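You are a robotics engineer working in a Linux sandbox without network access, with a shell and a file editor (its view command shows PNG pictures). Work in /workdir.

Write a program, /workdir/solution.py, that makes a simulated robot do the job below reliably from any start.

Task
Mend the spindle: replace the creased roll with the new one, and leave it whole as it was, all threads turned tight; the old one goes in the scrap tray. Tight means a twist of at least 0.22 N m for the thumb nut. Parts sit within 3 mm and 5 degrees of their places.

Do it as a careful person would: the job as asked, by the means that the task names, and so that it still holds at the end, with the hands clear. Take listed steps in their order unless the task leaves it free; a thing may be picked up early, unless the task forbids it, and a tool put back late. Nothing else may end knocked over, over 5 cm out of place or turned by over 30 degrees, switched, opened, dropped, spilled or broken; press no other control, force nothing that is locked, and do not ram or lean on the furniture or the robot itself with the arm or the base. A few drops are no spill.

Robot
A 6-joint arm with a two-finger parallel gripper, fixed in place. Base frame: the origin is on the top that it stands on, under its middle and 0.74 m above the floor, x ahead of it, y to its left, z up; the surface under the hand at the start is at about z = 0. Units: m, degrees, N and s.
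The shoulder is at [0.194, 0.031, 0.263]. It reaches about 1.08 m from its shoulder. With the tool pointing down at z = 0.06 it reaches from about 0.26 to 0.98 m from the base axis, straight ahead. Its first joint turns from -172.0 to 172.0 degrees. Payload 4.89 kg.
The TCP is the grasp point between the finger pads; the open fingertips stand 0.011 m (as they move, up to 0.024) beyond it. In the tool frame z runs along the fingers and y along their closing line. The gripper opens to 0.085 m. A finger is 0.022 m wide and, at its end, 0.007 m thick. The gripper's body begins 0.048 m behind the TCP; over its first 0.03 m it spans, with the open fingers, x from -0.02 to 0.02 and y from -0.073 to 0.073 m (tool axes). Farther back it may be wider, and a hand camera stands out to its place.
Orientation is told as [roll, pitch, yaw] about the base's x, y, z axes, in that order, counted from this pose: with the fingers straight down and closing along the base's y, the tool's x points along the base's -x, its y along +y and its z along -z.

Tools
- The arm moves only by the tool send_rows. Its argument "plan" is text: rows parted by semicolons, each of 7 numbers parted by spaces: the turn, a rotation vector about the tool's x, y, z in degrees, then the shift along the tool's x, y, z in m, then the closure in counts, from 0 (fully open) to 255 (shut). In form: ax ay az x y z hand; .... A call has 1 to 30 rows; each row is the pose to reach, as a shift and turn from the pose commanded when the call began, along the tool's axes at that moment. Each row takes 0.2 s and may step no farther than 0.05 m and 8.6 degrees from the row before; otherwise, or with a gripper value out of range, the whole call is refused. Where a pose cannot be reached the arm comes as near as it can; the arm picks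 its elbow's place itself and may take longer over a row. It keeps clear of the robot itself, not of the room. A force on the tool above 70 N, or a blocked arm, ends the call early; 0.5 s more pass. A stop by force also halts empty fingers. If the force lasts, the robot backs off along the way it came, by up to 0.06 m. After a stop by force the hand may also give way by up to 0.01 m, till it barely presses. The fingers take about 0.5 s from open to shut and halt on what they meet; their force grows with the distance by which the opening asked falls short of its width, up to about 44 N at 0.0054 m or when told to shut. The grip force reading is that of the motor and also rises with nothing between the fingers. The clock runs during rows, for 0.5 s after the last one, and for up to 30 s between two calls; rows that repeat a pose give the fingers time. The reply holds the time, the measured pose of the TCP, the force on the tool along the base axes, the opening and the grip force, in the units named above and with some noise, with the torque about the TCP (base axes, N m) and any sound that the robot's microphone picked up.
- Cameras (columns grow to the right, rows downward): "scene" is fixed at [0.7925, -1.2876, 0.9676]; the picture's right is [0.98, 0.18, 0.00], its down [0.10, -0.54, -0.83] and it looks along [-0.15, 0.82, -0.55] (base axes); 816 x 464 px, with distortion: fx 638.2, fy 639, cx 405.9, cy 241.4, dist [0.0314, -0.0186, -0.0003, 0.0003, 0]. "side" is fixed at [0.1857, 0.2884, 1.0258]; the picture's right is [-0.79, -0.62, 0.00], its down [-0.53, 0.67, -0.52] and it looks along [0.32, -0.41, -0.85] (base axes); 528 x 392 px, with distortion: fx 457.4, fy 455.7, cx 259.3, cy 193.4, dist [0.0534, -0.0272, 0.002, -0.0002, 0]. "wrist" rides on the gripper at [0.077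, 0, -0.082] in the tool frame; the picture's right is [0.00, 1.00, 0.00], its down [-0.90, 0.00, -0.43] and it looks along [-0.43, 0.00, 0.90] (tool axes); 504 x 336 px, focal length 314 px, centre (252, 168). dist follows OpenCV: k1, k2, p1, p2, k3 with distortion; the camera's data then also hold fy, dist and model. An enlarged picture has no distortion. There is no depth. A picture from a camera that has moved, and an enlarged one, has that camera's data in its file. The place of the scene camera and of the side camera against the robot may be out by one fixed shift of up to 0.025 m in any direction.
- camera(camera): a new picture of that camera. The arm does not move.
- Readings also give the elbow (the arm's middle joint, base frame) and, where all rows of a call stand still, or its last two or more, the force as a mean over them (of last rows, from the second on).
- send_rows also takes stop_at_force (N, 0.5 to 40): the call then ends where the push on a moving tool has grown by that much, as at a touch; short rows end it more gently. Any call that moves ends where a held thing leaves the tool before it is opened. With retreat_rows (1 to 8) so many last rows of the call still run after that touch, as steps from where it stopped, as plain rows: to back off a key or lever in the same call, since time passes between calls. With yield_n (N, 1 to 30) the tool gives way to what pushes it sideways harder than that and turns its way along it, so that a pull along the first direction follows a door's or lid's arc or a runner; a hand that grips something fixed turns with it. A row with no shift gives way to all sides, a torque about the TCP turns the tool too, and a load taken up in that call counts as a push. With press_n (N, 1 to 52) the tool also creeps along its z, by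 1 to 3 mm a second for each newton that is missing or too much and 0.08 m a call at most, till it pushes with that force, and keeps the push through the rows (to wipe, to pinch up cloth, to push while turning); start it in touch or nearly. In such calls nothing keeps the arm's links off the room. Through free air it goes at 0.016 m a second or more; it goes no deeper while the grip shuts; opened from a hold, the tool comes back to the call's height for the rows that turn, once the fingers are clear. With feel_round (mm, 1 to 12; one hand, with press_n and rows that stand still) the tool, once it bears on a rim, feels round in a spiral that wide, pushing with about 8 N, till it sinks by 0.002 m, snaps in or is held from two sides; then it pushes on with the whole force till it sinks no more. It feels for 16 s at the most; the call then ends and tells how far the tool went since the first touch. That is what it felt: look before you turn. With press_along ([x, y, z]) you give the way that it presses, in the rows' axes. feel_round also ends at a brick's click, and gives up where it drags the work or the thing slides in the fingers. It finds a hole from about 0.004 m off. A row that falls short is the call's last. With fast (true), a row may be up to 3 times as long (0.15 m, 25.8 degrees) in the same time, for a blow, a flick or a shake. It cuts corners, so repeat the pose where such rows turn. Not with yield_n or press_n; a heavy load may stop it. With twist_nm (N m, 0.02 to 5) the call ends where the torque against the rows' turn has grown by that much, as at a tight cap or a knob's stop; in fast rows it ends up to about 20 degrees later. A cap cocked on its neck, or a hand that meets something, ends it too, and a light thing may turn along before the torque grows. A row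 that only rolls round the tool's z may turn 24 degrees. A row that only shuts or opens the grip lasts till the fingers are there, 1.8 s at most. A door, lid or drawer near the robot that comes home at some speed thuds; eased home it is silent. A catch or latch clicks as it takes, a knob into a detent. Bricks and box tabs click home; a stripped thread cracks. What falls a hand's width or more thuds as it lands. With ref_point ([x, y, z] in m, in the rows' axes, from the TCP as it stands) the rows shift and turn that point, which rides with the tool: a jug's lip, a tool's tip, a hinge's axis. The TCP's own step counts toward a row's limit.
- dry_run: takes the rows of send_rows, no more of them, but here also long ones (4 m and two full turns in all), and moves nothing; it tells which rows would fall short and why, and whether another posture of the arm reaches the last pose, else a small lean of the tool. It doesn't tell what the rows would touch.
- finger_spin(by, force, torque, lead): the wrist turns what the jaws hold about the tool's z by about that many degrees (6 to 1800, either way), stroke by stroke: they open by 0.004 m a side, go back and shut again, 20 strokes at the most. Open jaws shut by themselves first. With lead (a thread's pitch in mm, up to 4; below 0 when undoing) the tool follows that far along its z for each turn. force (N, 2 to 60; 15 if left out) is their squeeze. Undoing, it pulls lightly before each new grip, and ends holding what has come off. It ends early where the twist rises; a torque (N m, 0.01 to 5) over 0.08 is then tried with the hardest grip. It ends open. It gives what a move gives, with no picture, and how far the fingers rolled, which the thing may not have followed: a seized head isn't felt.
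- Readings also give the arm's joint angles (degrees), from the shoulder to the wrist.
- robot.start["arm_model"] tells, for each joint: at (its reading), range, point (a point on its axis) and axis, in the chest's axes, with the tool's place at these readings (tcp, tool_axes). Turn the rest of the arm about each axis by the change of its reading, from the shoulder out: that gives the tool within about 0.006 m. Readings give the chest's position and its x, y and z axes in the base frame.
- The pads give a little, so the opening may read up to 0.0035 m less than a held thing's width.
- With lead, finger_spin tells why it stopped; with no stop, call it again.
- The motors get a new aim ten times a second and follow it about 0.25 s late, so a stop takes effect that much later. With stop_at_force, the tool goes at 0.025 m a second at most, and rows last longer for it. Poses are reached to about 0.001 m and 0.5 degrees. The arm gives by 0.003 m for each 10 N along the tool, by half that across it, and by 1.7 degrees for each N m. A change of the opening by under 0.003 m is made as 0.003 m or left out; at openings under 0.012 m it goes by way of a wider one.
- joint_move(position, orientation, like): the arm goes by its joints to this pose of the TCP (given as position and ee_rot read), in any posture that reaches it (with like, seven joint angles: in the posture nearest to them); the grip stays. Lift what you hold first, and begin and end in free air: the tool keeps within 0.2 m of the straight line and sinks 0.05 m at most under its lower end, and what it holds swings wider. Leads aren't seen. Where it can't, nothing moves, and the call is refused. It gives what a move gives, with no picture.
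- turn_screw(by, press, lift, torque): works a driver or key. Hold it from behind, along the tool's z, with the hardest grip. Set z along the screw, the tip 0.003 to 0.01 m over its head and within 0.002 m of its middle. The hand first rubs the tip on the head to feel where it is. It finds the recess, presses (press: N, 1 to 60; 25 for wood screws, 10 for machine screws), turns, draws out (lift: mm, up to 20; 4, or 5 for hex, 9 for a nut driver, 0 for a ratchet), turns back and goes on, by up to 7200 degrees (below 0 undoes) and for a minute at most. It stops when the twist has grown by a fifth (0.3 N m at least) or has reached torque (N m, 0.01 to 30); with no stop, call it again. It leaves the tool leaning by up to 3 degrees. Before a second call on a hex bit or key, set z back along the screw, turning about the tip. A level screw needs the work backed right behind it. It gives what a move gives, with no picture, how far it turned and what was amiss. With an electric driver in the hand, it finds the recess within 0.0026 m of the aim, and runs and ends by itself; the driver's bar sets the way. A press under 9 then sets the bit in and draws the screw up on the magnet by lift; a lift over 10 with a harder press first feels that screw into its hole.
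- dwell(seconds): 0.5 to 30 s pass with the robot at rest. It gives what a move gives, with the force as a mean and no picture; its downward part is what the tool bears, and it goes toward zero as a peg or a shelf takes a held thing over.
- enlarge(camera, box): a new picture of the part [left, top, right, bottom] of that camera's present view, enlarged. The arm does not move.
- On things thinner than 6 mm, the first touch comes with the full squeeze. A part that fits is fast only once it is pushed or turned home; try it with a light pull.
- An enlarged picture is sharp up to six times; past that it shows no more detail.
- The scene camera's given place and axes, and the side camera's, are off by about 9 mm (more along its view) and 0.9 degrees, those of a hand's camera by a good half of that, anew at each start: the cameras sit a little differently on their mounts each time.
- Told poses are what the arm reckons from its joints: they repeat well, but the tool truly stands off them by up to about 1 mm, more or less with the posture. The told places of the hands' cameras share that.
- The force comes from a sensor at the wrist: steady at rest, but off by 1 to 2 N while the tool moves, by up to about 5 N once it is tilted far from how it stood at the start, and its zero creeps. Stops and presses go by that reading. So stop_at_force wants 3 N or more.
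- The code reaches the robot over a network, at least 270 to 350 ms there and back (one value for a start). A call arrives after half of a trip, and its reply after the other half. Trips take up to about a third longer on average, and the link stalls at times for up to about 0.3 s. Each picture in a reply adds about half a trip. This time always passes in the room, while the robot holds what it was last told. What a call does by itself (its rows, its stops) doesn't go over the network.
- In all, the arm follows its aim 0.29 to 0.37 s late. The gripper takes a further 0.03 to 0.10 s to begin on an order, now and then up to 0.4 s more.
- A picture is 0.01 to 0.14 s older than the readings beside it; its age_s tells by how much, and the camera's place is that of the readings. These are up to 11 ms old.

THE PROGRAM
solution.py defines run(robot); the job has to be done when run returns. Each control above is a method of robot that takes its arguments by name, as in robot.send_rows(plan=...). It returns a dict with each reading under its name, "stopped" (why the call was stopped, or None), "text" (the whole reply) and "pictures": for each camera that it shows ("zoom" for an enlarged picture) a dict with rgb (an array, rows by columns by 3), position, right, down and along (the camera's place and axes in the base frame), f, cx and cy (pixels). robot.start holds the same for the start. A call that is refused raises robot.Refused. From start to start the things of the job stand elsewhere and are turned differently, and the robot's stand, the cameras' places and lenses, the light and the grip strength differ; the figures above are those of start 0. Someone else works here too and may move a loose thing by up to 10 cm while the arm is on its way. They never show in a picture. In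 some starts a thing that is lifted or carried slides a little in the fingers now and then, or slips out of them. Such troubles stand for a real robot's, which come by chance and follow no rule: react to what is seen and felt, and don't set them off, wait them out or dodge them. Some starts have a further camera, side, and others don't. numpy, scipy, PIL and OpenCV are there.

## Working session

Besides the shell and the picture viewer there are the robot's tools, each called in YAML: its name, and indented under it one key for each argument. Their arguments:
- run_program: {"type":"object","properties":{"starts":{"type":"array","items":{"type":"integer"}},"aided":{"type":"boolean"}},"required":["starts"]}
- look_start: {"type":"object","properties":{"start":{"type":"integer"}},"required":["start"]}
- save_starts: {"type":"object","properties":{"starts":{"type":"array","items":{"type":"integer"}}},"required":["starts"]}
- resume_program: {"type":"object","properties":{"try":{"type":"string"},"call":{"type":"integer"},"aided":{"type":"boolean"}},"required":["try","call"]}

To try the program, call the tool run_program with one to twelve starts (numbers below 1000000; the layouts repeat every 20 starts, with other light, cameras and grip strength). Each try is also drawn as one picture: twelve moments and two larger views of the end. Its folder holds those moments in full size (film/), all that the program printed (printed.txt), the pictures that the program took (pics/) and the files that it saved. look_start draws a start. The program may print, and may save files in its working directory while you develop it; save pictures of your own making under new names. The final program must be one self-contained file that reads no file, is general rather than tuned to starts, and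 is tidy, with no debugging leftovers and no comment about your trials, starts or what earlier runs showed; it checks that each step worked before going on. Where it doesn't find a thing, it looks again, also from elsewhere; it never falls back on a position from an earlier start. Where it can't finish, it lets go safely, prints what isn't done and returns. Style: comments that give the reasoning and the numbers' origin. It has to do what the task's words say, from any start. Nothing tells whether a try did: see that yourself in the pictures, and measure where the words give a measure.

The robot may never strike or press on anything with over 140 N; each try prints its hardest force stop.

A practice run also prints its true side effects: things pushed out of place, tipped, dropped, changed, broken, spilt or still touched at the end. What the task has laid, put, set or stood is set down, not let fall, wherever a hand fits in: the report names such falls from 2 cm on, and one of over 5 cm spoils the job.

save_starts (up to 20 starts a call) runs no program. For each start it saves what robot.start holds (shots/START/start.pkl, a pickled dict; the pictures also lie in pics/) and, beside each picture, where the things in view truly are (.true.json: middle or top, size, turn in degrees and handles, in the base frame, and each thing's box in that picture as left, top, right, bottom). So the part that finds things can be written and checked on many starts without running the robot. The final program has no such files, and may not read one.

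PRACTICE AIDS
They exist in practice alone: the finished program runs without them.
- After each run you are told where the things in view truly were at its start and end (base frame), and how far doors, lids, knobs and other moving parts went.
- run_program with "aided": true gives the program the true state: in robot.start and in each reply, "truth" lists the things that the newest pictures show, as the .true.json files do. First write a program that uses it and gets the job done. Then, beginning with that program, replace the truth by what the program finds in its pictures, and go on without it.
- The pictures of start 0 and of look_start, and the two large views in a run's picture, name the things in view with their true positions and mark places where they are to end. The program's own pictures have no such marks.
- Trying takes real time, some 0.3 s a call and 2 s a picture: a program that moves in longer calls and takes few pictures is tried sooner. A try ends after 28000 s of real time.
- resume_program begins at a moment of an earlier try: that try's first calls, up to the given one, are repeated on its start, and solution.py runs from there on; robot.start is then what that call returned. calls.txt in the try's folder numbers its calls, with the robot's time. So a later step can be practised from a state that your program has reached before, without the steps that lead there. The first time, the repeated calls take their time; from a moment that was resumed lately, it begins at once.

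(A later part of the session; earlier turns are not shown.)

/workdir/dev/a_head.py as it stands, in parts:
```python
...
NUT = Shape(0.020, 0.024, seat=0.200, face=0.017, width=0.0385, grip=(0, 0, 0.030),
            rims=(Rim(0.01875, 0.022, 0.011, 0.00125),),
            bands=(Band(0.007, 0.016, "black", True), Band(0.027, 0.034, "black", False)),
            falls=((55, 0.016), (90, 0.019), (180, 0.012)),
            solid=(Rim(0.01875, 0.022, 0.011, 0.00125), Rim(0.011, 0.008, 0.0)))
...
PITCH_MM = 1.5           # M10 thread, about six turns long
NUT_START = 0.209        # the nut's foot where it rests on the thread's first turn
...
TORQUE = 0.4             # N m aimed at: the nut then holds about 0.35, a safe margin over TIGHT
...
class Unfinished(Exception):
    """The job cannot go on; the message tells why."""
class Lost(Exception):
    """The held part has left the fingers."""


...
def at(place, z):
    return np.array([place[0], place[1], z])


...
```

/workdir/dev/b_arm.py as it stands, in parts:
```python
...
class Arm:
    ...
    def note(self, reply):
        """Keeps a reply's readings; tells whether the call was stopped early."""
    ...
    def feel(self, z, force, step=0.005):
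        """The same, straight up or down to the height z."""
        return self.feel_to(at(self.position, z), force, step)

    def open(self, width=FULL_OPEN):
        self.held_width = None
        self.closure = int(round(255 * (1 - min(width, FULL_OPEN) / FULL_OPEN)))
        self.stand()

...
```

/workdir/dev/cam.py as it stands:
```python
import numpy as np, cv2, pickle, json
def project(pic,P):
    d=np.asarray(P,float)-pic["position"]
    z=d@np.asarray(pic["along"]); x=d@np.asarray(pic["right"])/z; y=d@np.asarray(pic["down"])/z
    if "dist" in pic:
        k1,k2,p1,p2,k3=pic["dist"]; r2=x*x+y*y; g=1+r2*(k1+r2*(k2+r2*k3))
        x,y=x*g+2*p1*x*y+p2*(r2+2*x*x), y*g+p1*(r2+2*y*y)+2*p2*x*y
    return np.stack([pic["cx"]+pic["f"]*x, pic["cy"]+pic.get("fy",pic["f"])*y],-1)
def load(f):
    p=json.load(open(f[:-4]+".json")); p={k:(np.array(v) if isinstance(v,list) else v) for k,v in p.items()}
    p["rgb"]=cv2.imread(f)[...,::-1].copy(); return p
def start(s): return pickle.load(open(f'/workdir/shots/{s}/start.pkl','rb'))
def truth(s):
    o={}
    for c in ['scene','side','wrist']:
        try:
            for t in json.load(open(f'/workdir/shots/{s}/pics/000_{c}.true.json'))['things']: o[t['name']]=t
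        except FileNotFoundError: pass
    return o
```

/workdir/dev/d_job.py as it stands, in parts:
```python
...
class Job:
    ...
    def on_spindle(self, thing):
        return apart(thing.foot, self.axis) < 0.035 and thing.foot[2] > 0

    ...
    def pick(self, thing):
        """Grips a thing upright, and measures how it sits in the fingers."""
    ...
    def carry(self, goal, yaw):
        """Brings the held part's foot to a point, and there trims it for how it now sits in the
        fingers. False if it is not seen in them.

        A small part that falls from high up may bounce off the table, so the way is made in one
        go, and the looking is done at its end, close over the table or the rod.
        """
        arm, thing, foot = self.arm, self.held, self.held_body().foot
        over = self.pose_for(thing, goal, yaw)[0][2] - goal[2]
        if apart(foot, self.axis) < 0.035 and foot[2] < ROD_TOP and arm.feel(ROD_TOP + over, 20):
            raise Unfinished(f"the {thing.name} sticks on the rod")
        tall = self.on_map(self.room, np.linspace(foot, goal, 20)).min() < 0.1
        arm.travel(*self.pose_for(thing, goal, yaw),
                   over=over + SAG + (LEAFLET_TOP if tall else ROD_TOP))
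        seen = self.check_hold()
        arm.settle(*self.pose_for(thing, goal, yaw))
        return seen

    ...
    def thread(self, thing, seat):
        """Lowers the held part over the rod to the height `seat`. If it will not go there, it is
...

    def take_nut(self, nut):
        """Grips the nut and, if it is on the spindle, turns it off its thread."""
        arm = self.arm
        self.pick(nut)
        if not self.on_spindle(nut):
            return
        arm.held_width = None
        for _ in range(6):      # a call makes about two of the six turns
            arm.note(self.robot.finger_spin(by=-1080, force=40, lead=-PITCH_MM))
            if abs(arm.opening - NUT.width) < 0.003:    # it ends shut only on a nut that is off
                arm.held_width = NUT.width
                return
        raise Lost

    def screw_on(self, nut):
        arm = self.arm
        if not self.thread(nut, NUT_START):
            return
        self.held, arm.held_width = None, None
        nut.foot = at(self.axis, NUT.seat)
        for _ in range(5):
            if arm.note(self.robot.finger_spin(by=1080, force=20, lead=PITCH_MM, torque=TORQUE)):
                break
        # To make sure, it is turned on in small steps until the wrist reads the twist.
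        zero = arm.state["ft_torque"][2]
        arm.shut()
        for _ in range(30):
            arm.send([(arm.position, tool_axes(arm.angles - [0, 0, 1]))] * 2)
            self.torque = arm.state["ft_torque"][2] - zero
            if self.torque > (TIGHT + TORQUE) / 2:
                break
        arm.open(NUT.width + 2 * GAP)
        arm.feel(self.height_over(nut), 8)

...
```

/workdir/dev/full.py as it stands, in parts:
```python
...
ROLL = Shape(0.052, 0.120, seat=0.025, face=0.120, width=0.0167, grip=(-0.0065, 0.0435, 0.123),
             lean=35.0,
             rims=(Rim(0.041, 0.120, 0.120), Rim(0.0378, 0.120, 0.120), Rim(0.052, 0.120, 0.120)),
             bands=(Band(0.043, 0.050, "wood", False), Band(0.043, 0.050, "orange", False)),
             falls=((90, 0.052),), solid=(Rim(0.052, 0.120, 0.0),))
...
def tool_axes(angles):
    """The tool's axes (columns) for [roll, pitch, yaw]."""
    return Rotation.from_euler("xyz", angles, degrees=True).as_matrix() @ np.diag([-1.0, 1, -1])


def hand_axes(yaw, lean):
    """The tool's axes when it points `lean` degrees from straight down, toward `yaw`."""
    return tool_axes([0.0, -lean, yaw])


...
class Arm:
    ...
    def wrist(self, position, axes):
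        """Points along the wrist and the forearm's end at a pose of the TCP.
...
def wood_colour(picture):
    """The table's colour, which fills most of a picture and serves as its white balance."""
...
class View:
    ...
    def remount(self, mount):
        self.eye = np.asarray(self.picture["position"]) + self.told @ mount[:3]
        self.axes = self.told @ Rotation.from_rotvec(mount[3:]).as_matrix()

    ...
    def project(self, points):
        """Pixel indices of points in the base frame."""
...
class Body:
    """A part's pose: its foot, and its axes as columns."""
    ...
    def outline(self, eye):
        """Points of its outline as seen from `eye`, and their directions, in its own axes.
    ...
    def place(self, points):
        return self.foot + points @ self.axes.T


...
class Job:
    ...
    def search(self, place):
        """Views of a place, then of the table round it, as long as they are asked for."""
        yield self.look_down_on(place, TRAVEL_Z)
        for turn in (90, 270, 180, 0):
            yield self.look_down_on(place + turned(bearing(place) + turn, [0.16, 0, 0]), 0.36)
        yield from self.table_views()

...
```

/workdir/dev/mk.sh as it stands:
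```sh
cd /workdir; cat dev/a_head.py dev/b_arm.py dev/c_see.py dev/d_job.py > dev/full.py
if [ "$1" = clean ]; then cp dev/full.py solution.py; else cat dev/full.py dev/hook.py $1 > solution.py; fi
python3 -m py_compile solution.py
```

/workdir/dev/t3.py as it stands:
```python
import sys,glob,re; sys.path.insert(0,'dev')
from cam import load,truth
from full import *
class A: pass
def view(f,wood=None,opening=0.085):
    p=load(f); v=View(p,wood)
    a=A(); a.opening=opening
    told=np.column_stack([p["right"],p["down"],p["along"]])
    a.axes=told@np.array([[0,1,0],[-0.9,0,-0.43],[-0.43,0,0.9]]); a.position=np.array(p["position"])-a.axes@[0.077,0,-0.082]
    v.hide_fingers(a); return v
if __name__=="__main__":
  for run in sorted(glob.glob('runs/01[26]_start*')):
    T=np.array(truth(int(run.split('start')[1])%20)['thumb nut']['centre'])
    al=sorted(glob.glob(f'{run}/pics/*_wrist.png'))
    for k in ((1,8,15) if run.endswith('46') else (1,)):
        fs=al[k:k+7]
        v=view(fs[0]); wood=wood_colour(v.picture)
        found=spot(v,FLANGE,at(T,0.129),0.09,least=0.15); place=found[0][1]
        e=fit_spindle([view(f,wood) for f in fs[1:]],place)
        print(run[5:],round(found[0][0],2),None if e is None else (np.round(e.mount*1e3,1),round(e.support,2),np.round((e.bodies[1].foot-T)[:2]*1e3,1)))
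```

resume_program:
  try: "029_start58"
  call: 32

```text
start 58: the program ran to its end; ended at 123 s after 1 calls; force stops 0; side effects: none; picture: runs/031_start58/film.png
truly, at the start (base frame, m): lower flange middle [0.523, -0.113, 0.041], turned -45.0 degrees; new roll middle [0.704, -0.155, 0.06], turned 129.0 degrees; upper flange middle [0.523, -0.113, 0.153], turned -45.0 degrees; brake sleeve middle [0.523, -0.113, 0.188], turned -45.0 degrees; thumb nut middle [0.523, -0.113, 0.212], turned -45.0 degrees; creased roll middle [0.523, -0.113, 0.085], turned -45.0 degrees; film scrap top [0.865, -0.29, 0.004], turned -55.0 degrees; film spindle leaflet middle [0.479, 0.245, 0.133], turned -42.0 degrees
truly, at the end (base frame, m): lower flange middle [0.523, -0.113, 0.041], turned -45.0 degrees; new roll middle [0.704, -0.155, 0.06], turned 129.0 degrees; upper flange middle [0.523, -0.113, 0.153], turned -45.0 degrees; brake sleeve middle [0.523, -0.113, 0.188], turned -45.0 degrees; thumb nut middle [0.523, -0.113, 0.215], turned -106.0 degrees; creased roll middle [0.523, -0.113, 0.085], turned -45.0 degrees; film scrap top [0.865, -0.29, 0.004], turned -55.0 degrees; film spindle leaflet middle [0.479, 0.245, 0.133], turned -42.0 degrees; scrap tray middle [0.865, -0.29, 0.018], turned -55.0 degrees
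122.9 [0.523, -0.1129, 0.2325] [-0.3, -0.5, 118.3] [0.5, -0.3, -0.3] [0.06, 0.08, -0.01] 0.0576 None ['fingers rolled: -671.0', 'strokes: 6']
```

```bash
cd /workdir; cat > dev/ed.py <<'E'
def sub(p,pairs):
    s=open(p).read()
    for a,b in pairs:
        assert s.count(a)==1,(p,a,s.count(a))
        s=s.replace(a,b)
    open(p,'w').write(s)
def between(p,a,b,new):
    s=open(p).read(); i=s.index(a); j=s.index(b,i); open(p,'w').write(s[:i]+new+s[j:])
A,B,C,J='dev/a_head.py','dev/b_arm.py','dev/c_see.py','dev/d_job.py'
E
python3 - <<'E'
import sys; sys.path.insert(0,'dev')
from ed import *
sub(A,[('"""The held part has left the fingers."""','"""The part in hand has slipped out, or has to be let go; it is looked for and taken anew."""')])
between(J,'    def take_nut(self','        # To make sure, it is turned','''    def spin(self, until, **how):
        """Turns the nut until the robot reports `until`. A call makes about two of the six turns."""
        self.arm.held_width = None
        for _ in range(6):
            if self.arm.note(self.robot.finger_spin(**how)):
                break
        if until not in (self.arm.state["stopped"] or ""):
            raise Lost

    def take_nut(self, nut):
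        """Grips the nut and, if it is on the spindle, turns it off its thread."""
        self.pick(nut)
        if self.on_spindle(nut):
            self.spin("come off", by=-1080, force=40, lead=-PITCH_MM)
            self.arm.held_width = NUT.width

    def screw_on(self, nut):
        arm, self.torque = self.arm, 0.0
        if not self.thread(nut, NUT_START):
            return
        self.held, nut.foot = None, at(self.axis, NUT.seat)
        self.spin("twist", by=1080, force=20, lead=PITCH_MM, torque=TORQUE)
''')
sub(J,[('''            raise Unfinished(f"the {thing.name} sticks on the rod")
''','''            arm.feel(foot[2] + over, 5)     # it sticks on the rod, so it goes back to where it was
            raise Lost
''')])
E
grep -h "finger_spin" runs/0{17,20,21,29}*/log.txt | grep -o "STOP [a-z ']*" | sort | uniq -c; sh dev/mk.sh
```

```text
     13 STOP it has come off its thread and is still held 
      1 STOP the force on the tool passed its limit at 
     11 STOP the twist at the wrist rose to the torque asked for 
```

run_program:
  starts: [58]
  aided: true

```text
start 58: the program ran to its end; ended at 823 s after 239 calls; force stops 0; side effects: none; picture: runs/032_start58/film.png
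truly, at the start (base frame, m): lower flange middle [0.523, -0.113, 0.041], turned -45.0 degrees; new roll middle [0.704, -0.155, 0.06], turned 129.0 degrees; upper flange middle [0.523, -0.113, 0.153], turned -45.0 degrees; brake sleeve middle [0.523, -0.113, 0.188], turned -45.0 degrees; thumb nut middle [0.523, -0.113, 0.212], turned -45.0 degrees; creased roll middle [0.523, -0.113, 0.085], turned -45.0 degrees; film scrap top [0.865, -0.29, 0.004], turned -55.0 degrees; film spindle leaflet middle [0.479, 0.245, 0.133], turned -42.0 degrees
truly, at the end (base frame, m): lower flange middle [0.523, -0.113, 0.04], turned -46.0 degrees; new roll middle [0.523, -0.114, 0.085], turned 138.0 degrees; upper flange middle [0.524, -0.113, 0.152], turned -45.0 degrees; brake sleeve middle [0.523, -0.113, 0.188], turned -46.0 degrees; thumb nut middle [0.523, -0.113, 0.212], turned -99.0 degrees; creased roll middle [0.872, -0.289, 0.064], turned -82.0 degrees; film scrap top [0.865, -0.29, 0.004], turned -55.0 degrees
The spindle is mended; the thumb nut took 0.35 N m.
```

run_program:
  starts: [62,63,64,65,66,67,68,69,70,71,72,73]
  aided: true

```text
start 62: the program ran to its end; ended at 810 s after 236 calls; force stops 0; side effects: none; picture: runs/033_start62/film.png
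truly, at the start (base frame, m): lower flange middle [0.453, -0.255, 0.041], turned -45.0 degrees; new roll middle [0.508, -0.471, 0.06], turned -22.0 degrees; upper flange middle [0.453, -0.255, 0.153], turned -45.0 degrees; brake sleeve middle [0.453, -0.255, 0.188], turned -45.0 degrees; thumb nut middle [0.453, -0.255, 0.212], turned -45.0 degrees; creased roll middle [0.453, -0.255, 0.085], turned -45.0 degrees; film scrap top [0.747, -0.431, 0.004], turned -26.0 degrees
truly, at the end (base frame, m): lower flange middle [0.453, -0.254, 0.04], turned -47.0 degrees; new roll middle [0.452, -0.253, 0.085], turned 37.0 degrees; upper flange middle [0.453, -0.255, 0.152], turned -45.0 degrees; brake sleeve middle [0.453, -0.255, 0.188], turned -45.0 degrees; thumb nut middle [0.453, -0.255, 0.212], turned -86.0 degrees; creased roll middle [0.752, -0.434, 0.064], turned -88.0 degrees; film scrap top [0.748, -0.431, 0.004], turned -26.0 degrees; film spindle leaflet middle [0.516, 0.051, 0.133], turned -43.0 degrees
The spindle is mended; the thumb nut took 0.39 N m.

start 63: the program ran to its end; ended at 830 s after 242 calls; force stops 0; side effects: none; picture: runs/033_start63/film.png
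truly, at the start (base frame, m): lower flange middle [0.488, -0.219, 0.041], turned -45.0 degrees; new roll middle [0.574, -0.416, 0.06], turned 110.0 degrees; upper flange middle [0.488, -0.219, 0.153], turned -45.0 degrees; brake sleeve middle [0.488, -0.219, 0.188], turned -45.0 degrees; thumb nut middle [0.488, -0.219, 0.212], turned -45.0 degrees; creased roll middle [0.488, -0.219, 0.085], turned -45.0 degrees; film scrap top [0.786, -0.466, 0.004], turned -45.0 degrees
truly, at the end (base frame, m): lower flange middle [0.488, -0.22, 0.04], turned -46.0 degrees; new roll middle [0.487, -0.22, 0.085], turned 170.0 degrees; upper flange middle [0.488, -0.22, 0.152], turned -43.0 degrees; brake sleeve middle [0.488, -0.22, 0.188], turned -45.0 degrees; thumb nut middle [0.488, -0.219, 0.212], turned -89.0 degrees; creased roll middle [0.788, -0.468, 0.064], turned -122.0 degrees; film scrap top [0.786, -0.466, 0.004], turned -45.0 degrees
The spindle is mended; the thumb nut took 0.38 N m.

start 64: the program ran to its end; ended at 911 s after 266 calls; force stops 0; side effects: none; picture: runs/033_start64/film.png
truly, at the start (base frame, m): lower flange middle [0.559, -0.219, 0.041], turned -45.0 degrees; new roll middle [0.642, -0.38, 0.06], turned -71.0 degrees; upper flange middle [0.559, -0.219, 0.153], turned -45.0 degrees; brake sleeve middle [0.559, -0.219, 0.188], turned -45.0 degrees; thumb nut middle [0.559, -0.219, 0.212], turned -45.0 degrees; creased roll middle [0.559, -0.219, 0.085], turned -45.0 degrees; film scrap top [0.915, -0.218, 0.004], turned -29.0 degrees
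truly, at the end (base frame, m): lower flange middle [0.559, -0.22, 0.04], turned -44.0 degrees; new roll middle [0.559, -0.22, 0.085], turned -41.0 degrees; upper flange middle [0.559, -0.219, 0.152], turned -42.0 degrees; brake sleeve middle [0.559, -0.22, 0.188], turned -46.0 degrees; thumb nut middle [0.559, -0.219, 0.212], turned -86.0 degrees; creased roll middle [0.922, -0.219, 0.064], turned -108.0 degrees; film scrap top [0.915, -0.218, 0.004], turned -29.0 degrees
The spindle is mended; the thumb nut took 0.49 N m.

start 65: the program ran to its end; ended at 897 s after 267 calls; force stops 0; side effects: none; picture: runs/033_start65/film.png
truly, at the start (base frame, m): lower flange middle [0.219, 0.417, 0.041], turned 45.0 degrees; new roll middle [0.275, 0.575, 0.06], turned 156.0 degrees; upper flange middle [0.219, 0.417, 0.153], turned 45.0 degrees; brake sleeve middle [0.219, 0.417, 0.188], turned 45.0 degrees; thumb nut middle [0.219, 0.417, 0.212], turned 45.0 degrees; creased roll middle [0.219, 0.417, 0.085], turned 45.0 degrees; film scrap top [0.388, 0.749, 0.004], turned 41.0 degrees
truly, at the end (base frame, m): lower flange middle [0.219, 0.417, 0.04], turned 45.0 degrees; new roll middle [0.219, 0.417, 0.085], turned 145.0 degrees; upper flange middle [0.219, 0.418, 0.152], turned 45.0 degrees; brake sleeve middle [0.219, 0.418, 0.188], turned 46.0 degrees; thumb nut middle [0.219, 0.417, 0.212], turned 3.0 degrees; creased roll middle [0.391, 0.754, 0.064], turned 35.0 degrees; film scrap top [0.388, 0.749, 0.004], turned 41.0 degrees
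The spindle is mended; the thumb nut took 0.32 N m.

start 66: the program ran to its end; ended at 834 s after 249 calls; force stops 0; side effects: none; picture: runs/033_start66/film.png
truly, at the start (base frame, m): lower flange middle [0.594, -0.184, 0.041], turned -45.0 degrees; new roll middle [0.668, -0.419, 0.06], turned -77.0 degrees; upper flange middle [0.594, -0.184, 0.153], turned -45.0 degrees; brake sleeve middle [0.594, -0.184, 0.188], turned -45.0 degrees; thumb nut middle [0.594, -0.184, 0.212], turned -45.0 degrees; creased roll middle [0.594, -0.184, 0.085], turned -45.0 degrees; film scrap top [0.947, -0.209, 0.004], turned -9.0 degrees
truly, at the end (base frame, m): lower flange middle [0.593, -0.184, 0.04], turned -46.0 degrees; new roll middle [0.594, -0.184, 0.085], turned -27.0 degrees; upper flange middle [0.595, -0.184, 0.152], turned -45.0 degrees; brake sleeve middle [0.594, -0.184, 0.188], turned -44.0 degrees; thumb nut middle [0.594, -0.184, 0.212], turned -91.0 degrees; creased roll middle [0.956, -0.211, 0.064], turned -122.0 degrees; film scrap top [0.947, -0.209, 0.004], turned -9.0 degrees
The spindle is mended; the thumb nut took 0.35 N m.

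start 67: the program ran to its end; ended at 828 s after 247 calls; force stops 0; side effects: none; picture: runs/033_start67/film.png
truly, at the start (base frame, m): lower flange middle [0.523, -0.255, 0.041], turned -45.0 degrees; new roll middle [0.566, -0.492, 0.06], turned -158.0 degrees; upper flange middle [0.523, -0.255, 0.153], turned -45.0 degrees; brake sleeve middle [0.523, -0.255, 0.188], turned -45.0 degrees; thumb nut middle [0.523, -0.255, 0.212], turned -45.0 degrees; creased roll middle [0.523, -0.255, 0.085], turned -45.0 degrees; film scrap top [0.808, -0.412, 0.004], turned -47.0 degrees; film spindle leaflet middle [0.544, 0.05, 0.133], turned -51.0 degrees
truly, at the end (base frame, m): lower flange middle [0.523, -0.255, 0.04], turned -46.0 degrees; new roll middle [0.523, -0.255, 0.085], turned -108.0 degrees; upper flange middle [0.524, -0.255, 0.152], turned -44.0 degrees; brake sleeve middle [0.523, -0.254, 0.188], turned -44.0 degrees; thumb nut middle [0.523, -0.255, 0.212], turned -82.0 degrees; creased roll middle [0.811, -0.415, 0.064], turned -58.0 degrees; film scrap top [0.808, -0.412, 0.004], turned -47.0 degrees; film spindle leaflet middle [0.544, 0.05, 0.133], turned -51.0 degrees
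The spindle is mended; the thumb nut took 0.37 N m.

start 68: the program ran to its end; ended at 935 s after 300 calls; force stops 0; side effects: none; picture: runs/033_start68/film.png
truly, at the start (base frame, m): lower flange middle [0.559, -0.148, 0.041], turned -45.0 degrees; new roll middle [0.62, -0.338, 0.06], turned 31.0 degrees; upper flange middle [0.559, -0.148, 0.153], turned -45.0 degrees; brake sleeve middle [0.559, -0.148, 0.188], turned -45.0 degrees; thumb nut middle [0.559, -0.148, 0.212], turned -45.0 degrees; creased roll middle [0.559, -0.148, 0.085], turned -45.0 degrees; film scrap top [0.836, -0.207, 0.004], turned -22.0 degrees
truly, at the end (base frame, m): lower flange middle [0.559, -0.148, 0.04], turned -44.0 degrees; new roll middle [0.558, -0.147, 0.085], turned 81.0 degrees; upper flange middle [0.559, -0.148, 0.152], turned -48.0 degrees; brake sleeve middle [0.559, -0.149, 0.188], turned -45.0 degrees; thumb nut middle [0.559, -0.148, 0.212], turned -94.0 degrees; creased roll middle [0.843, -0.207, 0.064], turned -121.0 degrees; film scrap top [0.836, -0.207, 0.004], turned -22.0 degrees
The spindle is mended; the thumb nut took 0.38 N m.

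start 69: the program ran to its end; ended at 813 s after 229 calls; force stops 0; side effects: none; picture: runs/033_start69/film.png
truly, at the start (base frame, m): lower flange middle [0.523, -0.255, 0.041], turned -45.0 degrees; new roll middle [0.639, -0.365, 0.06], turned -55.0 degrees; upper flange middle [0.523, -0.255, 0.153], turned -45.0 degrees; brake sleeve middle [0.523, -0.255, 0.188], turned -45.0 degrees; thumb nut middle [0.523, -0.255, 0.212], turned -45.0 degrees; creased roll middle [0.523, -0.255, 0.085], turned -45.0 degrees; film scrap top [0.877, -0.439, 0.004], turned -65.0 degrees; film spindle leaflet middle [0.471, 0.208, 0.133], turned -46.0 degrees
truly, at the end (base frame, m): lower flange middle [0.523, -0.255, 0.04], turned -46.0 degrees; new roll middle [0.524, -0.255, 0.085], turned -55.0 degrees; upper flange middle [0.523, -0.255, 0.152], turned -44.0 degrees; brake sleeve middle [0.523, -0.255, 0.188], turned -43.0 degrees; thumb nut middle [0.523, -0.255, 0.212], turned -82.0 degrees; creased roll middle [0.884, -0.438, 0.064], turned -96.0 degrees; film scrap top [0.877, -0.439, 0.004], turned -65.0 degrees
The spindle is mended; the thumb nut took 0.37 N m.

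start 70: the program ran to its end; ended at 830 s after 245 calls; force stops 0; side effects: none; picture: runs/033_start70/film.png
truly, at the start (base frame, m): lower flange middle [0.453, -0.255, 0.041], turned -45.0 degrees; new roll middle [0.451, -0.483, 0.06], turned 38.0 degrees; upper flange middle [0.453, -0.255, 0.153], turned -45.0 degrees; brake sleeve middle [0.453, -0.255, 0.188], turned -45.0 degrees; thumb nut middle [0.453, -0.255, 0.212], turned -45.0 degrees; creased roll middle [0.453, -0.255, 0.085], turned -45.0 degrees; film scrap top [0.834, -0.338, 0.004], turned -35.0 degrees; film spindle leaflet middle [0.352, 0.123, 0.133], turned -39.0 degrees
truly, at the end (base frame, m): lower flange middle [0.453, -0.254, 0.04], turned -47.0 degrees; new roll middle [0.454, -0.255, 0.085], turned 97.0 degrees; upper flange middle [0.453, -0.254, 0.152], turned -45.0 degrees; brake sleeve middle [0.453, -0.254, 0.188], turned -45.0 degrees; thumb nut middle [0.453, -0.255, 0.212], turned -87.0 degrees; creased roll middle [0.841, -0.337, 0.064], turned -109.0 degrees; film scrap top [0.834, -0.338, 0.004], turned -35.0 degrees
The spindle is mended; the thumb nut took 0.38 N m.

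start 71: the program ran to its end; ended at 919 s after 303 calls; force stops 0; side effects: none; picture: runs/033_start71/film.png
truly, at the start (base frame, m): lower flange middle [0.559, -0.148, 0.041], turned -45.0 degrees; new roll middle [0.559, -0.355, 0.06], turned -34.0 degrees; upper flange middle [0.559, -0.148, 0.153], turned -45.0 degrees; brake sleeve middle [0.559, -0.148, 0.188], turned -45.0 degrees; thumb nut middle [0.559, -0.148, 0.212], turned -45.0 degrees; creased roll middle [0.559, -0.148, 0.085], turned -45.0 degrees; film scrap top [0.881, -0.228, 0.004], turned -28.0 degrees
truly, at the end (base frame, m): lower flange middle [0.559, -0.149, 0.04], turned -45.0 degrees; new roll middle [0.558, -0.149, 0.085], turned 15.0 degrees; upper flange middle [0.559, -0.148, 0.152], turned -46.0 degrees; brake sleeve middle [0.558, -0.149, 0.188], turned -134.0 degrees; thumb nut middle [0.559, -0.148, 0.212], turned -78.0 degrees; creased roll middle [0.886, -0.227, 0.064], turned -65.0 degrees; film scrap top [0.881, -0.228, 0.004], turned -28.0 degrees; film spindle leaflet middle [0.613, 0.168, 0.133], turned -35.0 degrees
The spindle is mended; the thumb nut took 0.34 N m.

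start 72: the program ran to its end; ended at 877 s after 260 calls; force stops 0; side effects: none; picture: runs/033_start72/film.png
truly, at the start (base frame, m): lower flange middle [0.45, 0.29, 0.041], turned 0.0 degrees; new roll middle [0.644, 0.207, 0.06], turned 100.0 degrees; upper flange middle [0.45, 0.29, 0.153], turned 0.0 degrees; brake sleeve middle [0.45, 0.29, 0.188], turned 0.0 degrees; thumb nut middle [0.45, 0.29, 0.212], turned 0.0 degrees; creased roll middle [0.45, 0.29, 0.085], turned 0.0 degrees; film scrap top [0.752, 0.464, 0.004], turned -24.0 degrees
truly, at the end (base frame, m): lower flange middle [0.45, 0.289, 0.04], turned 0.0 degrees; new roll middle [0.45, 0.288, 0.085], turned 169.0 degrees; upper flange middle [0.45, 0.29, 0.152], turned -9.0 degrees; brake sleeve middle [0.45, 0.29, 0.188], turned -8.0 degrees; thumb nut middle [0.45, 0.29, 0.212], turned -57.0 degrees; creased roll middle [0.754, 0.467, 0.064], turned -69.0 degrees; film scrap top [0.752, 0.464, 0.004], turned -24.0 degrees
The spindle is mended; the thumb nut took 0.35 N m.

start 73: the program ran to its end; ended at 845 s after 240 calls; force stops 0; side effects: none; picture: runs/033_start73/film.png
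truly, at the start (base frame, m): lower flange middle [0.45, 0.19, 0.041], turned 0.0 degrees; new roll middle [0.648, 0.143, 0.06], turned 96.0 degrees; upper flange middle [0.45, 0.19, 0.153], turned 0.0 degrees; brake sleeve middle [0.45, 0.19, 0.188], turned 0.0 degrees; thumb nut middle [0.45, 0.19, 0.212], turned 0.0 degrees; creased roll middle [0.45, 0.19, 0.085], turned 0.0 degrees; film scrap top [0.799, 0.373, 0.004], turned 20.0 degrees
truly, at the end (base frame, m): lower flange middle [0.45, 0.19, 0.04], turned -2.0 degrees; new roll middle [0.449, 0.189, 0.085], turned 146.0 degrees; upper flange middle [0.45, 0.19, 0.152], turned 1.0 degrees; brake sleeve middle [0.45, 0.19, 0.188], turned 0.0 degrees; thumb nut middle [0.45, 0.19, 0.212], turned -41.0 degrees; creased roll middle [0.805, 0.375, 0.064], turned -71.0 degrees; film scrap top [0.799, 0.373, 0.004], turned 20.0 degrees
The spindle is mended; the thumb nut took 0.37 N m.
```

```bash
cd /workdir; dev/T $(cd runs; ls -d 033_*) | cut -c1-150; grep -h "recognise" runs/033_*/log.txt | grep -v "   \." | python3 -c "
import sys,re,collections
d=collections.defaultdict(list)
for l in sys.stdin:
    m=re.search(r'recognise (.*?) at .* sup \[([0-9.]+)',l); d[m.group(1)].append(float(m.group(2)))
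for k,v in d.items(): v.sort(); print(k,len(v),v[:8],v[len(v)//2])"
```

```text
== 033_start62
[235] fastened True torque 0.39
   feel_round: 0
== 033_start63
[241] fastened True torque 0.38
   feel_round: 1
== 033_start64
[36] SLID thumb nut [ 1.1 -0.4 19.   0. ] -> [-0.   0.7 19.2  2. ] z 0.227 t 279.1 held since 125.3
[159] MOVED upper flange [ 0.759 -0.049  0.024] -> [ 0.824 -0.071  0.024] tilt 0 hand [0.7585, -0.0478, 0.0497]
[265] fastened True torque 0.49
   feel_round: 2
== 033_start65
[68] SLID brake sleeve [-0.2  0.1 17.5  0. ] -> [-0.3 -0.1 19.5  1. ] z 0.032 t 321.9 held since 317.7
[266] fastened True torque 0.32
   feel_round: 1
== 033_start66
[35] SLID thumb nut [-0.1 -0.1 18.3  0. ] -> [-0.3 -0.1 20.3  1. ] z 0.226 t 262.8 held since 131.2
[184] MOVED brake sleeve [ 0.434 -0.294  0.012] -> [ 0.519 -0.295  0.012] tilt 0 hand [0.4349, -0.2955, 0.0897]
[185] MOVED brake sleeve [ 0.519 -0.295  0.012] -> [ 0.524 -0.295  0.012] tilt 0 hand [0.4349, -0.2955, 0.0897]
[185] sight brake sleeve NONE
[248] fastened True torque 0.35
   feel_round: 0
== 033_start67
[127] MOVED new roll [ 0.566 -0.492  0.06 ] -> [ 0.595 -0.544  0.06 ] tilt 0 hand [0.5791, -0.451, 0.1825]
[128] sight new roll NONE
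[246] fastened True torque 0.37
   feel_round: 1
== 033_start68
[36] SLID thumb nut [-0.3 -0.9 19.3  0. ] -> [-1.6 -0.5 20.   2. ] z 0.226 t 274.1 held since 123.8
[117] SLID creased roll [ 30.2 -42.7  55.    0. ] -> [ 29.7 -43.9  63.8   5. ] z 0.112 t 420.5 held since 412.2
[119] SLID creased roll [ 29.7 -43.9  63.8   5. ] -> [ 29.4 -43.5  63.7  13. ] z 0.105 t 423.2 held since 412.2
[124] still_bare False
[126] check_hold hold [ 85.7 -45.4  79.8] lean 44.9 True sup 0.50 err [20.2 20.1  9. ] tilt 13 yaw 146.0
[127] SLID creased roll [ 30.  -43.6  63.7  13. ] -> [ 29.5 -43.4  63.8  15. ] z 0.193 t 438.1 held since 412.2
[130] check_hold hold [ 66.9 -45.4 110.7] lean 32.7 True sup 0.46 err [ 4.1  4.9 -1.2] tilt 14 yaw 145.0
[130] lower (0.0, 0.022) -> 0.0111 hold [ 66.9 -45.4 110.7] lean 32.7 None sup 0.46 err [ 4.1  4.9 -1.2] tilt 14 yaw 145.0
[134] scrapped creased roll False
[205] STOP stopped in row 5: the held thing left the tool; the commanded pose is now the measured one
[205] EXC in stack Lost()
[207] seated upper flange False
[299] fastened True torque 0.38
   feel_round: 1
== 033_start69
[228] fastened True torque 0.37
   feel_round: 0
== 033_start70
[39] SLID thumb nut [ 0.6 -0.5 18.4  0. ] -> [-0.7 -0.3 19.2  2. ] z 0.226 t 280.8 held since 128.0
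[244] fastened True torque 0.38
   feel_round: 1
== 033_start71
[67] HEARD ['heard: thud']
[67] STOP stopped in row 20: the held thing left the tool; the commanded pose is now the measured one
[67] SLID brake sleeve [-0.5 -0.5 18.2  0. ] -> [-212.  -132.5  228.5   41. ] z 0.042 t 308.4 held since 303.8
[67] EXC in park Lost()
[68] MOVED thumb nut [ 0.409 -0.298  0.012] -> [ 0.397 -0.3    0.012] tilt 0 hand [0.6993, -0.2774, 0.2688]
[70] sight brake sleeve NONE
[127] MOVED new roll [ 0.559 -0.355  0.06 ] -> [ 0.623 -0.385  0.06 ] tilt 0 hand [0.5629, -0.3108, 0.1829]
[128] sight new roll NONE
[197] MOVED brake sleeve [ 0.488 -0.286  0.013] -> [ 0.487 -0.279  0.013] tilt 90 hand [0.4742, -0.2815, 0.0294]
[240] HEARD ['heard: thud']
[240] STOP stopped in row 17: the held thing left the tool; the commanded pose is now the measured one
[240] EXC in stack Lost()
[242] seated brake sleeve False
[302] fastened True torque 0.34
   feel_round: 1
== 033_start72
[35] SLID thumb nut [ 0.2 -0.4 18.2  0. ] -> [ 0.7  0.1 19.6  2. ] z 0.226 t 268.8 held since 122.3
[92] HEARD ['heard: thud']
[92] STOP stopped in row 18: the held thing left the tool; the commanded pose is now the measured one
[92] SLID upper flange [-1.3  0.  26.5  0. ] -> [ 21.9 -31.6  53.7   0. ] z 0.024 t 363.7 held since 359.3
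[92] EXC in park Lost()
[96] sight upper flange NONE
[118] SLID creased roll [ 30.3 -43.   55.    0. ] -> [ 28.5 -43.1  64.4   4. ] z 0.111 t 422.6 held since 415.5
[120] SLID creased roll [ 28.5 -43.1  64.4   4. ] -> [ 29.8 -43.3  64.8   1. ] z 0.118 t 425.1 held since 415.5
[164] MOVED upper flange [0.77  0.031 0.024] -> [0.831 0.077 0.024] tilt 0 hand [0.77, 0.0303, 0.0495]
[229] recognise thumb nut at [0.521 0.077 0.   ] sup [0.23, 0.31] NONE
[259] fastened True torque 0.35
   feel_round: 0
== 033_start73
[239] fastened True torque 0.37
   feel_round: 1
thumb nut 50 [0.11, 0.23, 0.48, 0.49, 0.7, 0.71, 0.74, 0.8] 0.97
brake sleeve 52 [0.09, 0.19, 0.49, 0.49, 0.49, 0.5, 0.5, 0.51] 0.97
upper flange 54 [0.62, 0.67, 0.68, 0.7, 0.71, 0.73, 0.74, 0.75] 0.95
creased roll 14 [0.88, 0.89, 0.9, 0.91, 0.91, 0.91, 0.91, 0.91] 0.91
new roll 26 [0.86, 0.91, 0.92, 0.93, 0.93, 0.93, 0.93, 0.93] 0.96
```

```bash
cd /workdir; grep -h "recognise" runs/033_*/log.txt | grep -E "sup \[[0-9.]+, " | cut -c1-150; dev/L 033_start68 | sed -n '/^\[11[0-9]\] check_hold/,/^\[150\]/p' | head -24;  grep -E '^\[(11[5-9]|12[0-2])\]   ' runs/033_start68/log.txt | cut -c1-200
```

```text
[203] recognise thumb nut at [ 0.33  -0.437  0.   ] sup [0.49, 0.45] tilt 0 head 0 err [-4.3  5.8  0. ] tilt 0 yaw -44.0
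[233] recognise thumb nut at [ 0.445 -0.412  0.   ] sup [0.48, 0.37] tilt 0 head 0 err [-4.6  6.   0. ] tilt 0 yaw -41.0
[220] recognise thumb nut at [0.301 0.432 0.   ] sup [0.11, 0.53] tilt 90 head 44 err [-131.9  -44.7    7. ] tilt 0 yaw 47.0
[73] recognise brake sleeve at [ 0.644 -0.15   0.   ] sup [0.09, 0.5] tilt 90 head 135 err [ 1.564e+02  1.353e+02 -1.000e-01] tilt 90 yaw -82.0
[189] recognise brake sleeve at [ 0.489 -0.274  0.   ] sup [0.19, 0.55] tilt 93 head 11 err [-0.2  6.5  0.6] tilt 90 yaw -82.0
[229] recognise thumb nut at [0.521 0.077 0.   ] sup [0.23, 0.31] NONE
[112] check_hold hold [ 64.6 -44.  104.7] lean 34.9 True sup 0.83 err [ 0.2 -0.6  0.1] tilt 0 yaw -45.0
[112] scrap creased roll
[114] roomiest creased roll [ 0.883 -0.19   0.127] yaw -74 lean 35 crowd 0.00
[117] SLID creased roll [ 30.2 -42.7  55.    0. ] -> [ 29.7 -43.9  63.8   5. ] z 0.112 t 420.5 held since 412.2
[118] check_hold hold [ 69.6 -45.5  90.1] lean 42.8 True sup 0.75 err [-3.   9.  13.9] tilt 5 yaw -153.0
[119] SLID creased roll [ 29.7 -43.9  63.8   5. ] -> [ 29.4 -43.5  63.7  13. ] z 0.105 t 423.2 held since 412.2
[121] check_hold hold [ 74.4 -45.5  86.2] lean 43.1 True sup 0.73 err [-5.1 16.7 12.8] tilt 12 yaw -154.0
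[121] lower (0.004, 0.057999999999999996) -> 0.0228 hold [ 74.4 -45.5  86.2] lean 43.1 None sup 0.73 err [-5.1 16.7 12.8] tilt 12 yaw -154.0
[121] park creased roll
[123] roomiest creased roll [ 0.604 -0.558  0.114] yaw -135 lean 43 crowd 0.01
[124] still_bare False
[126] check_hold hold [ 85.7 -45.4  79.8] lean 44.9 True sup 0.50 err [20.2 20.1  9. ] tilt 13 yaw 146.0
[127] SLID creased roll [ 30.  -43.6  63.7  13. ] -> [ 29.5 -43.4  63.8  15. ] z 0.193 t 438.1 held since 412.2
[130] check_hold hold [ 66.9 -45.4 110.7] lean 32.7 True sup 0.46 err [ 4.1  4.9 -1.2] tilt 14 yaw 145.0
[130] lower (0.0, 0.022) -> 0.0111 hold [ 66.9 -45.4 110.7] lean 32.7 None sup 0.46 err [ 4.1  4.9 -1.2] tilt 14 yaw 145.0
[134] scrapped creased roll False
[134] find_tray
[136] pick creased roll
[136] find creased roll
[139] recognise creased roll at [ 0.548 -0.553  0.   ] sup [0.97] tilt 0 head 0 err [0.3 0.2 0. ] tilt 0 yaw 149.0
[145] roomiest creased roll [ 0.566 -0.593  0.123] yaw -165 lean 35 crowd 0.00
[149] recognise creased roll at [ 0.548 -0.553  0.   ] sup [0.95] tilt 0 head 0 err [-0.2 -0.   0. ] tilt 0 yaw 149.0
[149] sight creased roll ok
[153] check_hold hold [ 66.3 -44.7 103.4] lean 35.2 True sup 0.86 err [-0.1 -0.8  0.3] tilt 0 yaw 147.0
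[115]   . send_rows {'stop_at_force': 20} t 412.2 [0.5283, -0.1165, 0.2945] [0.0, -35.0, 35.1] F [-0.2, -2.5, -3.0] T [0.38, 0.17, 0.16] op 0.0163  
[116]   . send_rows {'stop_at_force': 20} t 415.0 [0.5289, -0.118, 0.3384] [0.0, -35.0, 35.1] F [-0.6, -2.3, -2.9] T [0.35, 0.16, 0.13] op 0.0163  
[117]   . send_rows  t 420.5 [0.8833, -0.189, 0.1815] [0.4, -35.0, -73.9] F [-0.8, -1.0, -4.1] T [0.22, -0.23, 0.08] op 0.0152  
[119]   . send_rows  t 423.2 [0.8841, -0.1862, 0.1716] [-0.2, -42.8, -74.1] F [-1.2, -1.9, -4.6] T [0.27, -0.28, 0.15] op 0.0152  
[120]   . send_rows {'stop_at_force': 5} t 427.9 [0.8844, -0.1863, 0.1404] [-0.3, -42.7, -74.0] F [-1.1, -2.2, -2.7] T [0.39, -0.22, 0.16] op 0.0152 STOP stopped in row 19: the force on the tool chang
```

```bash
cd /workdir; cat > dev/picof.py <<'E'
import glob,re,sys,numpy as np
sys.path.insert(0,'/workdir/dev')
from t3 import *
def calls(run):
    """call number -> picture file (camera/enlarge calls, in order, skipping pictures that moves return)"""
    return None
def mount_of(run):
    m=re.search(r'calibrate \[([^\]]*)\]',open(f'runs/{run}/log.txt').read()); return np.array(m.group(1).split(),float)/1e3
def pose_at(run,n):
    last=None
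    for l in open(f'runs/{run}/log.txt'):
        m=re.match(r'\[(\d+)\]   \. .* t [0-9.]+ (\[.*?\]) (\[.*?\]) F.* op ([0-9.]+)',l)
        if m and int(m.group(1))<=n: last=(np.array(eval(m.group(2))),tool_axes(eval(m.group(3))),float(m.group(4)))
    return last
def pics_at(run,n):
    """wrist and zoom pictures taken at the pose that the arm had at hook call n"""
    pos,axes,op=pose_at(run,n); eye=pos+axes@[0.077,0,-0.082]; out=[]
    for f in sorted(glob.glob(f'runs/{run}/pics/*.json')):
        if 'scene' in f or 'side' in f or 'true' in f: continue
        p=json.load(open(f))
        if np.linalg.norm(np.array(p['position'])-eye)<0.0012: out.append(f[:-5]+'.png')
    return out
def V(run,n,k=0):
    f=pics_at(run,n)[k]; pos,axes,op=pose_at(run,n)
    wood=wood_colour(load(sorted(glob.glob(f'runs/{run}/pics/*wrist.png'))[1]))
    v=view(f,wood,op); v.remount(mount_of(run)); return v
import json
def overlay(v,bodies,k=2,marks=()):
    im=v.rgb.astype(np.uint8)[...,::-1].copy(); im=cv2.resize(im,None,fx=k,fy=k)
    for b,c in zip(bodies,((0,0,255),(0,255,0),(255,128,0))):
        for p in v.project(b.place(b.outline(v.eye)[0])): cv2.circle(im,tuple(int(x) for x in np.clip((p+0.5)*k,-9e3,9e3)),1,c,-1)
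    for m in marks: cv2.drawMarker(im,tuple(int(x) for x in (v.project(np.array(m))+0.5)*k),(0,0,255),cv2.MARKER_CROSS,8)
    return im
E
cat > dev/t6.py <<'E'
import sys; sys.path.insert(0,'dev')
from picof import *
run='033_start68'; v=V(run,118); pos,axes,op=pose_at(run,118)
def body(hold,lean): return Body(ROLL,pos+axes@(np.array(hold)/1e3),axes@hand_axes(0,lean).T)
wrong=body([69.6,-45.5,90.1],42.8)
c=np.array([29.7,-43.9,63.8]); ax=hand_axes(0,30).T[:,2]; true=body(c-60*ax,30)
ims=[overlay(v,[wrong,true],1.6)]
print(dev:=pics_at('033_start65',220),pics_at('033_start71',73),pics_at('033_start64',203),pics_at('033_start72',229))
v=V('033_start65',220); ims.append(overlay(v,[],1.6,[(0.301,0.432,0.02)]))
v=V('033_start71',73); ims.append(overlay(v,[],1.6,[(0.644,-0.15,0.013)]))
v=V('033_start72',229); ims.append(overlay(v,[],1.6,[(0.521,0.077,0.017)]))
cv2.imwrite('m.png',np.vstack([np.hstack(ims[:2]),np.hstack(ims[2:])]))
E
python3 dev/t6.py; dev/L 033_start65 | sed -n '/^\[21[5-9]\]/,/^\[245\]/p' | head -14
```

```text
[217] locate brake sleeve [0.2192 0.4177 0.1759] err [ 0.2 -0.3 -0.1] tilt 0 yaw 46.0
[217] seated brake sleeve True
[217] take_nut thumb nut
[217] pick thumb nut
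[217] find thumb nut
[220] recognise thumb nut at [0.301 0.432 0.   ] sup [0.11, 0.53] tilt 90 head 44 err [-131.9  -44.7    7. ] tilt 0 yaw 47.0
[220] stand_up thumb nut 
[222] roomiest thumb nut [0.323 0.436 0.025] yaw 44 lean -60 crowd 4.94
[232] find thumb nut
[235] recognise thumb nut at [0.44  0.466 0.   ] sup [0.94] tilt 0 head 0 err [0.2 0.9 0. ] tilt 0 yaw 47.0
[237] roomiest thumb nut [0.439 0.467 0.03 ] yaw 63 lean 0 crowd 0.01
[243] recognise thumb nut at [0.44  0.468 0.   ] sup [0.98] tilt 0 head 0 err [0.4 0.2 0. ] tilt 0 yaw 47.0
[243] sight thumb nut ok
[248] check_hold hold [-0.2 -0.4 30.4] lean -0.5 True sup 0.97 err [-0.3 -0.3 -0. ] tilt 0 yaw 47.0Traceback (most recent call last):
  File "/workdir/dev/t6.py", line 3, in <module>
    run='033_start68'; v=V(run,118); pos,axes,op=pose_at(run,118)
                         ~^^^^^^^^^
  File "/workdir/dev/picof.py", line 24, in V
    f=pics_at(run,n)[k]; pos,axes,op=pose_at(run,n)
      ~~~~~~~~~~~~~~^^^
IndexError: list index out of range
```

View /workdir/m.png

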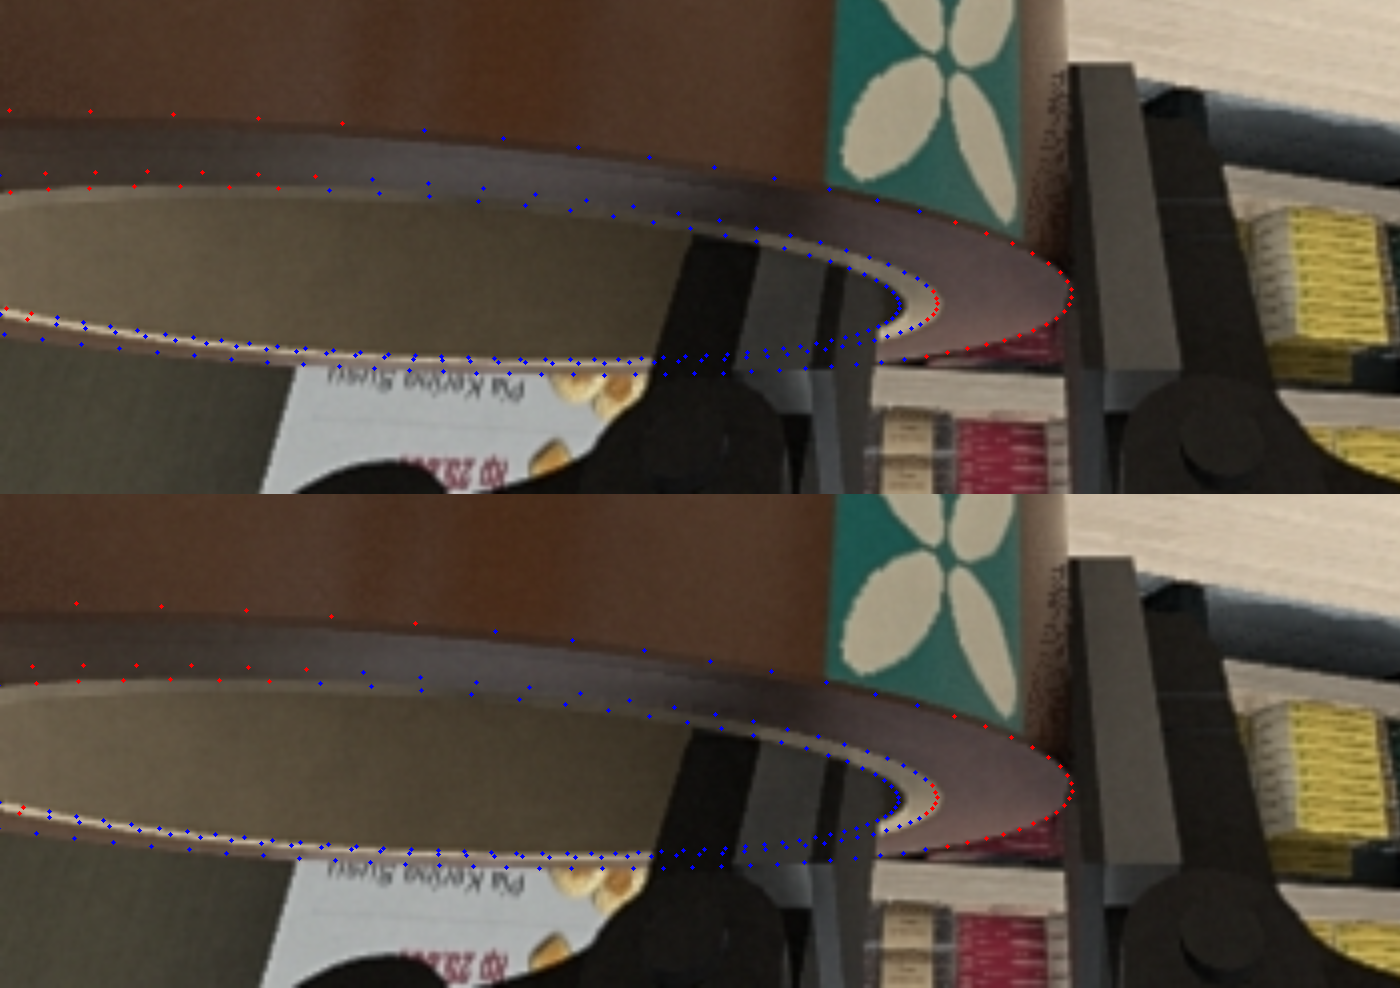

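```bash
cd /workdir; python3 - <<'E'
p='dev/picof.py'; s=open(p).read()
s=s.replace("""        if np.linalg.norm(np.array(p['position'])-eye)<0.0012: out.append(f[:-5]+'.png')
    return out""","""        out.append((np.linalg.norm(np.array(p['position'])-eye),f[:-5]+'.png'))
    d=min(out)[0]
    return [f for e,f in out if e<d+0.0004]""")
open(p,'w').write(s)
E
python3 dev/t6.py
```

```text
['runs/033_start65/pics/245_wrist.png', 'runs/033_start65/pics/246_zoom.png'] ['runs/033_start71/pics/086_wrist.png', 'runs/033_start71/pics/087_zoom.png'] ['runs/033_start64/pics/223_wrist.png', 'runs/033_start64/pics/224_zoom.png'] ['runs/033_start72/pics/255_wrist.png', 'runs/033_start72/pics/256_zoom.png', 'runs/033_start72/pics/257_zoom.png']
```

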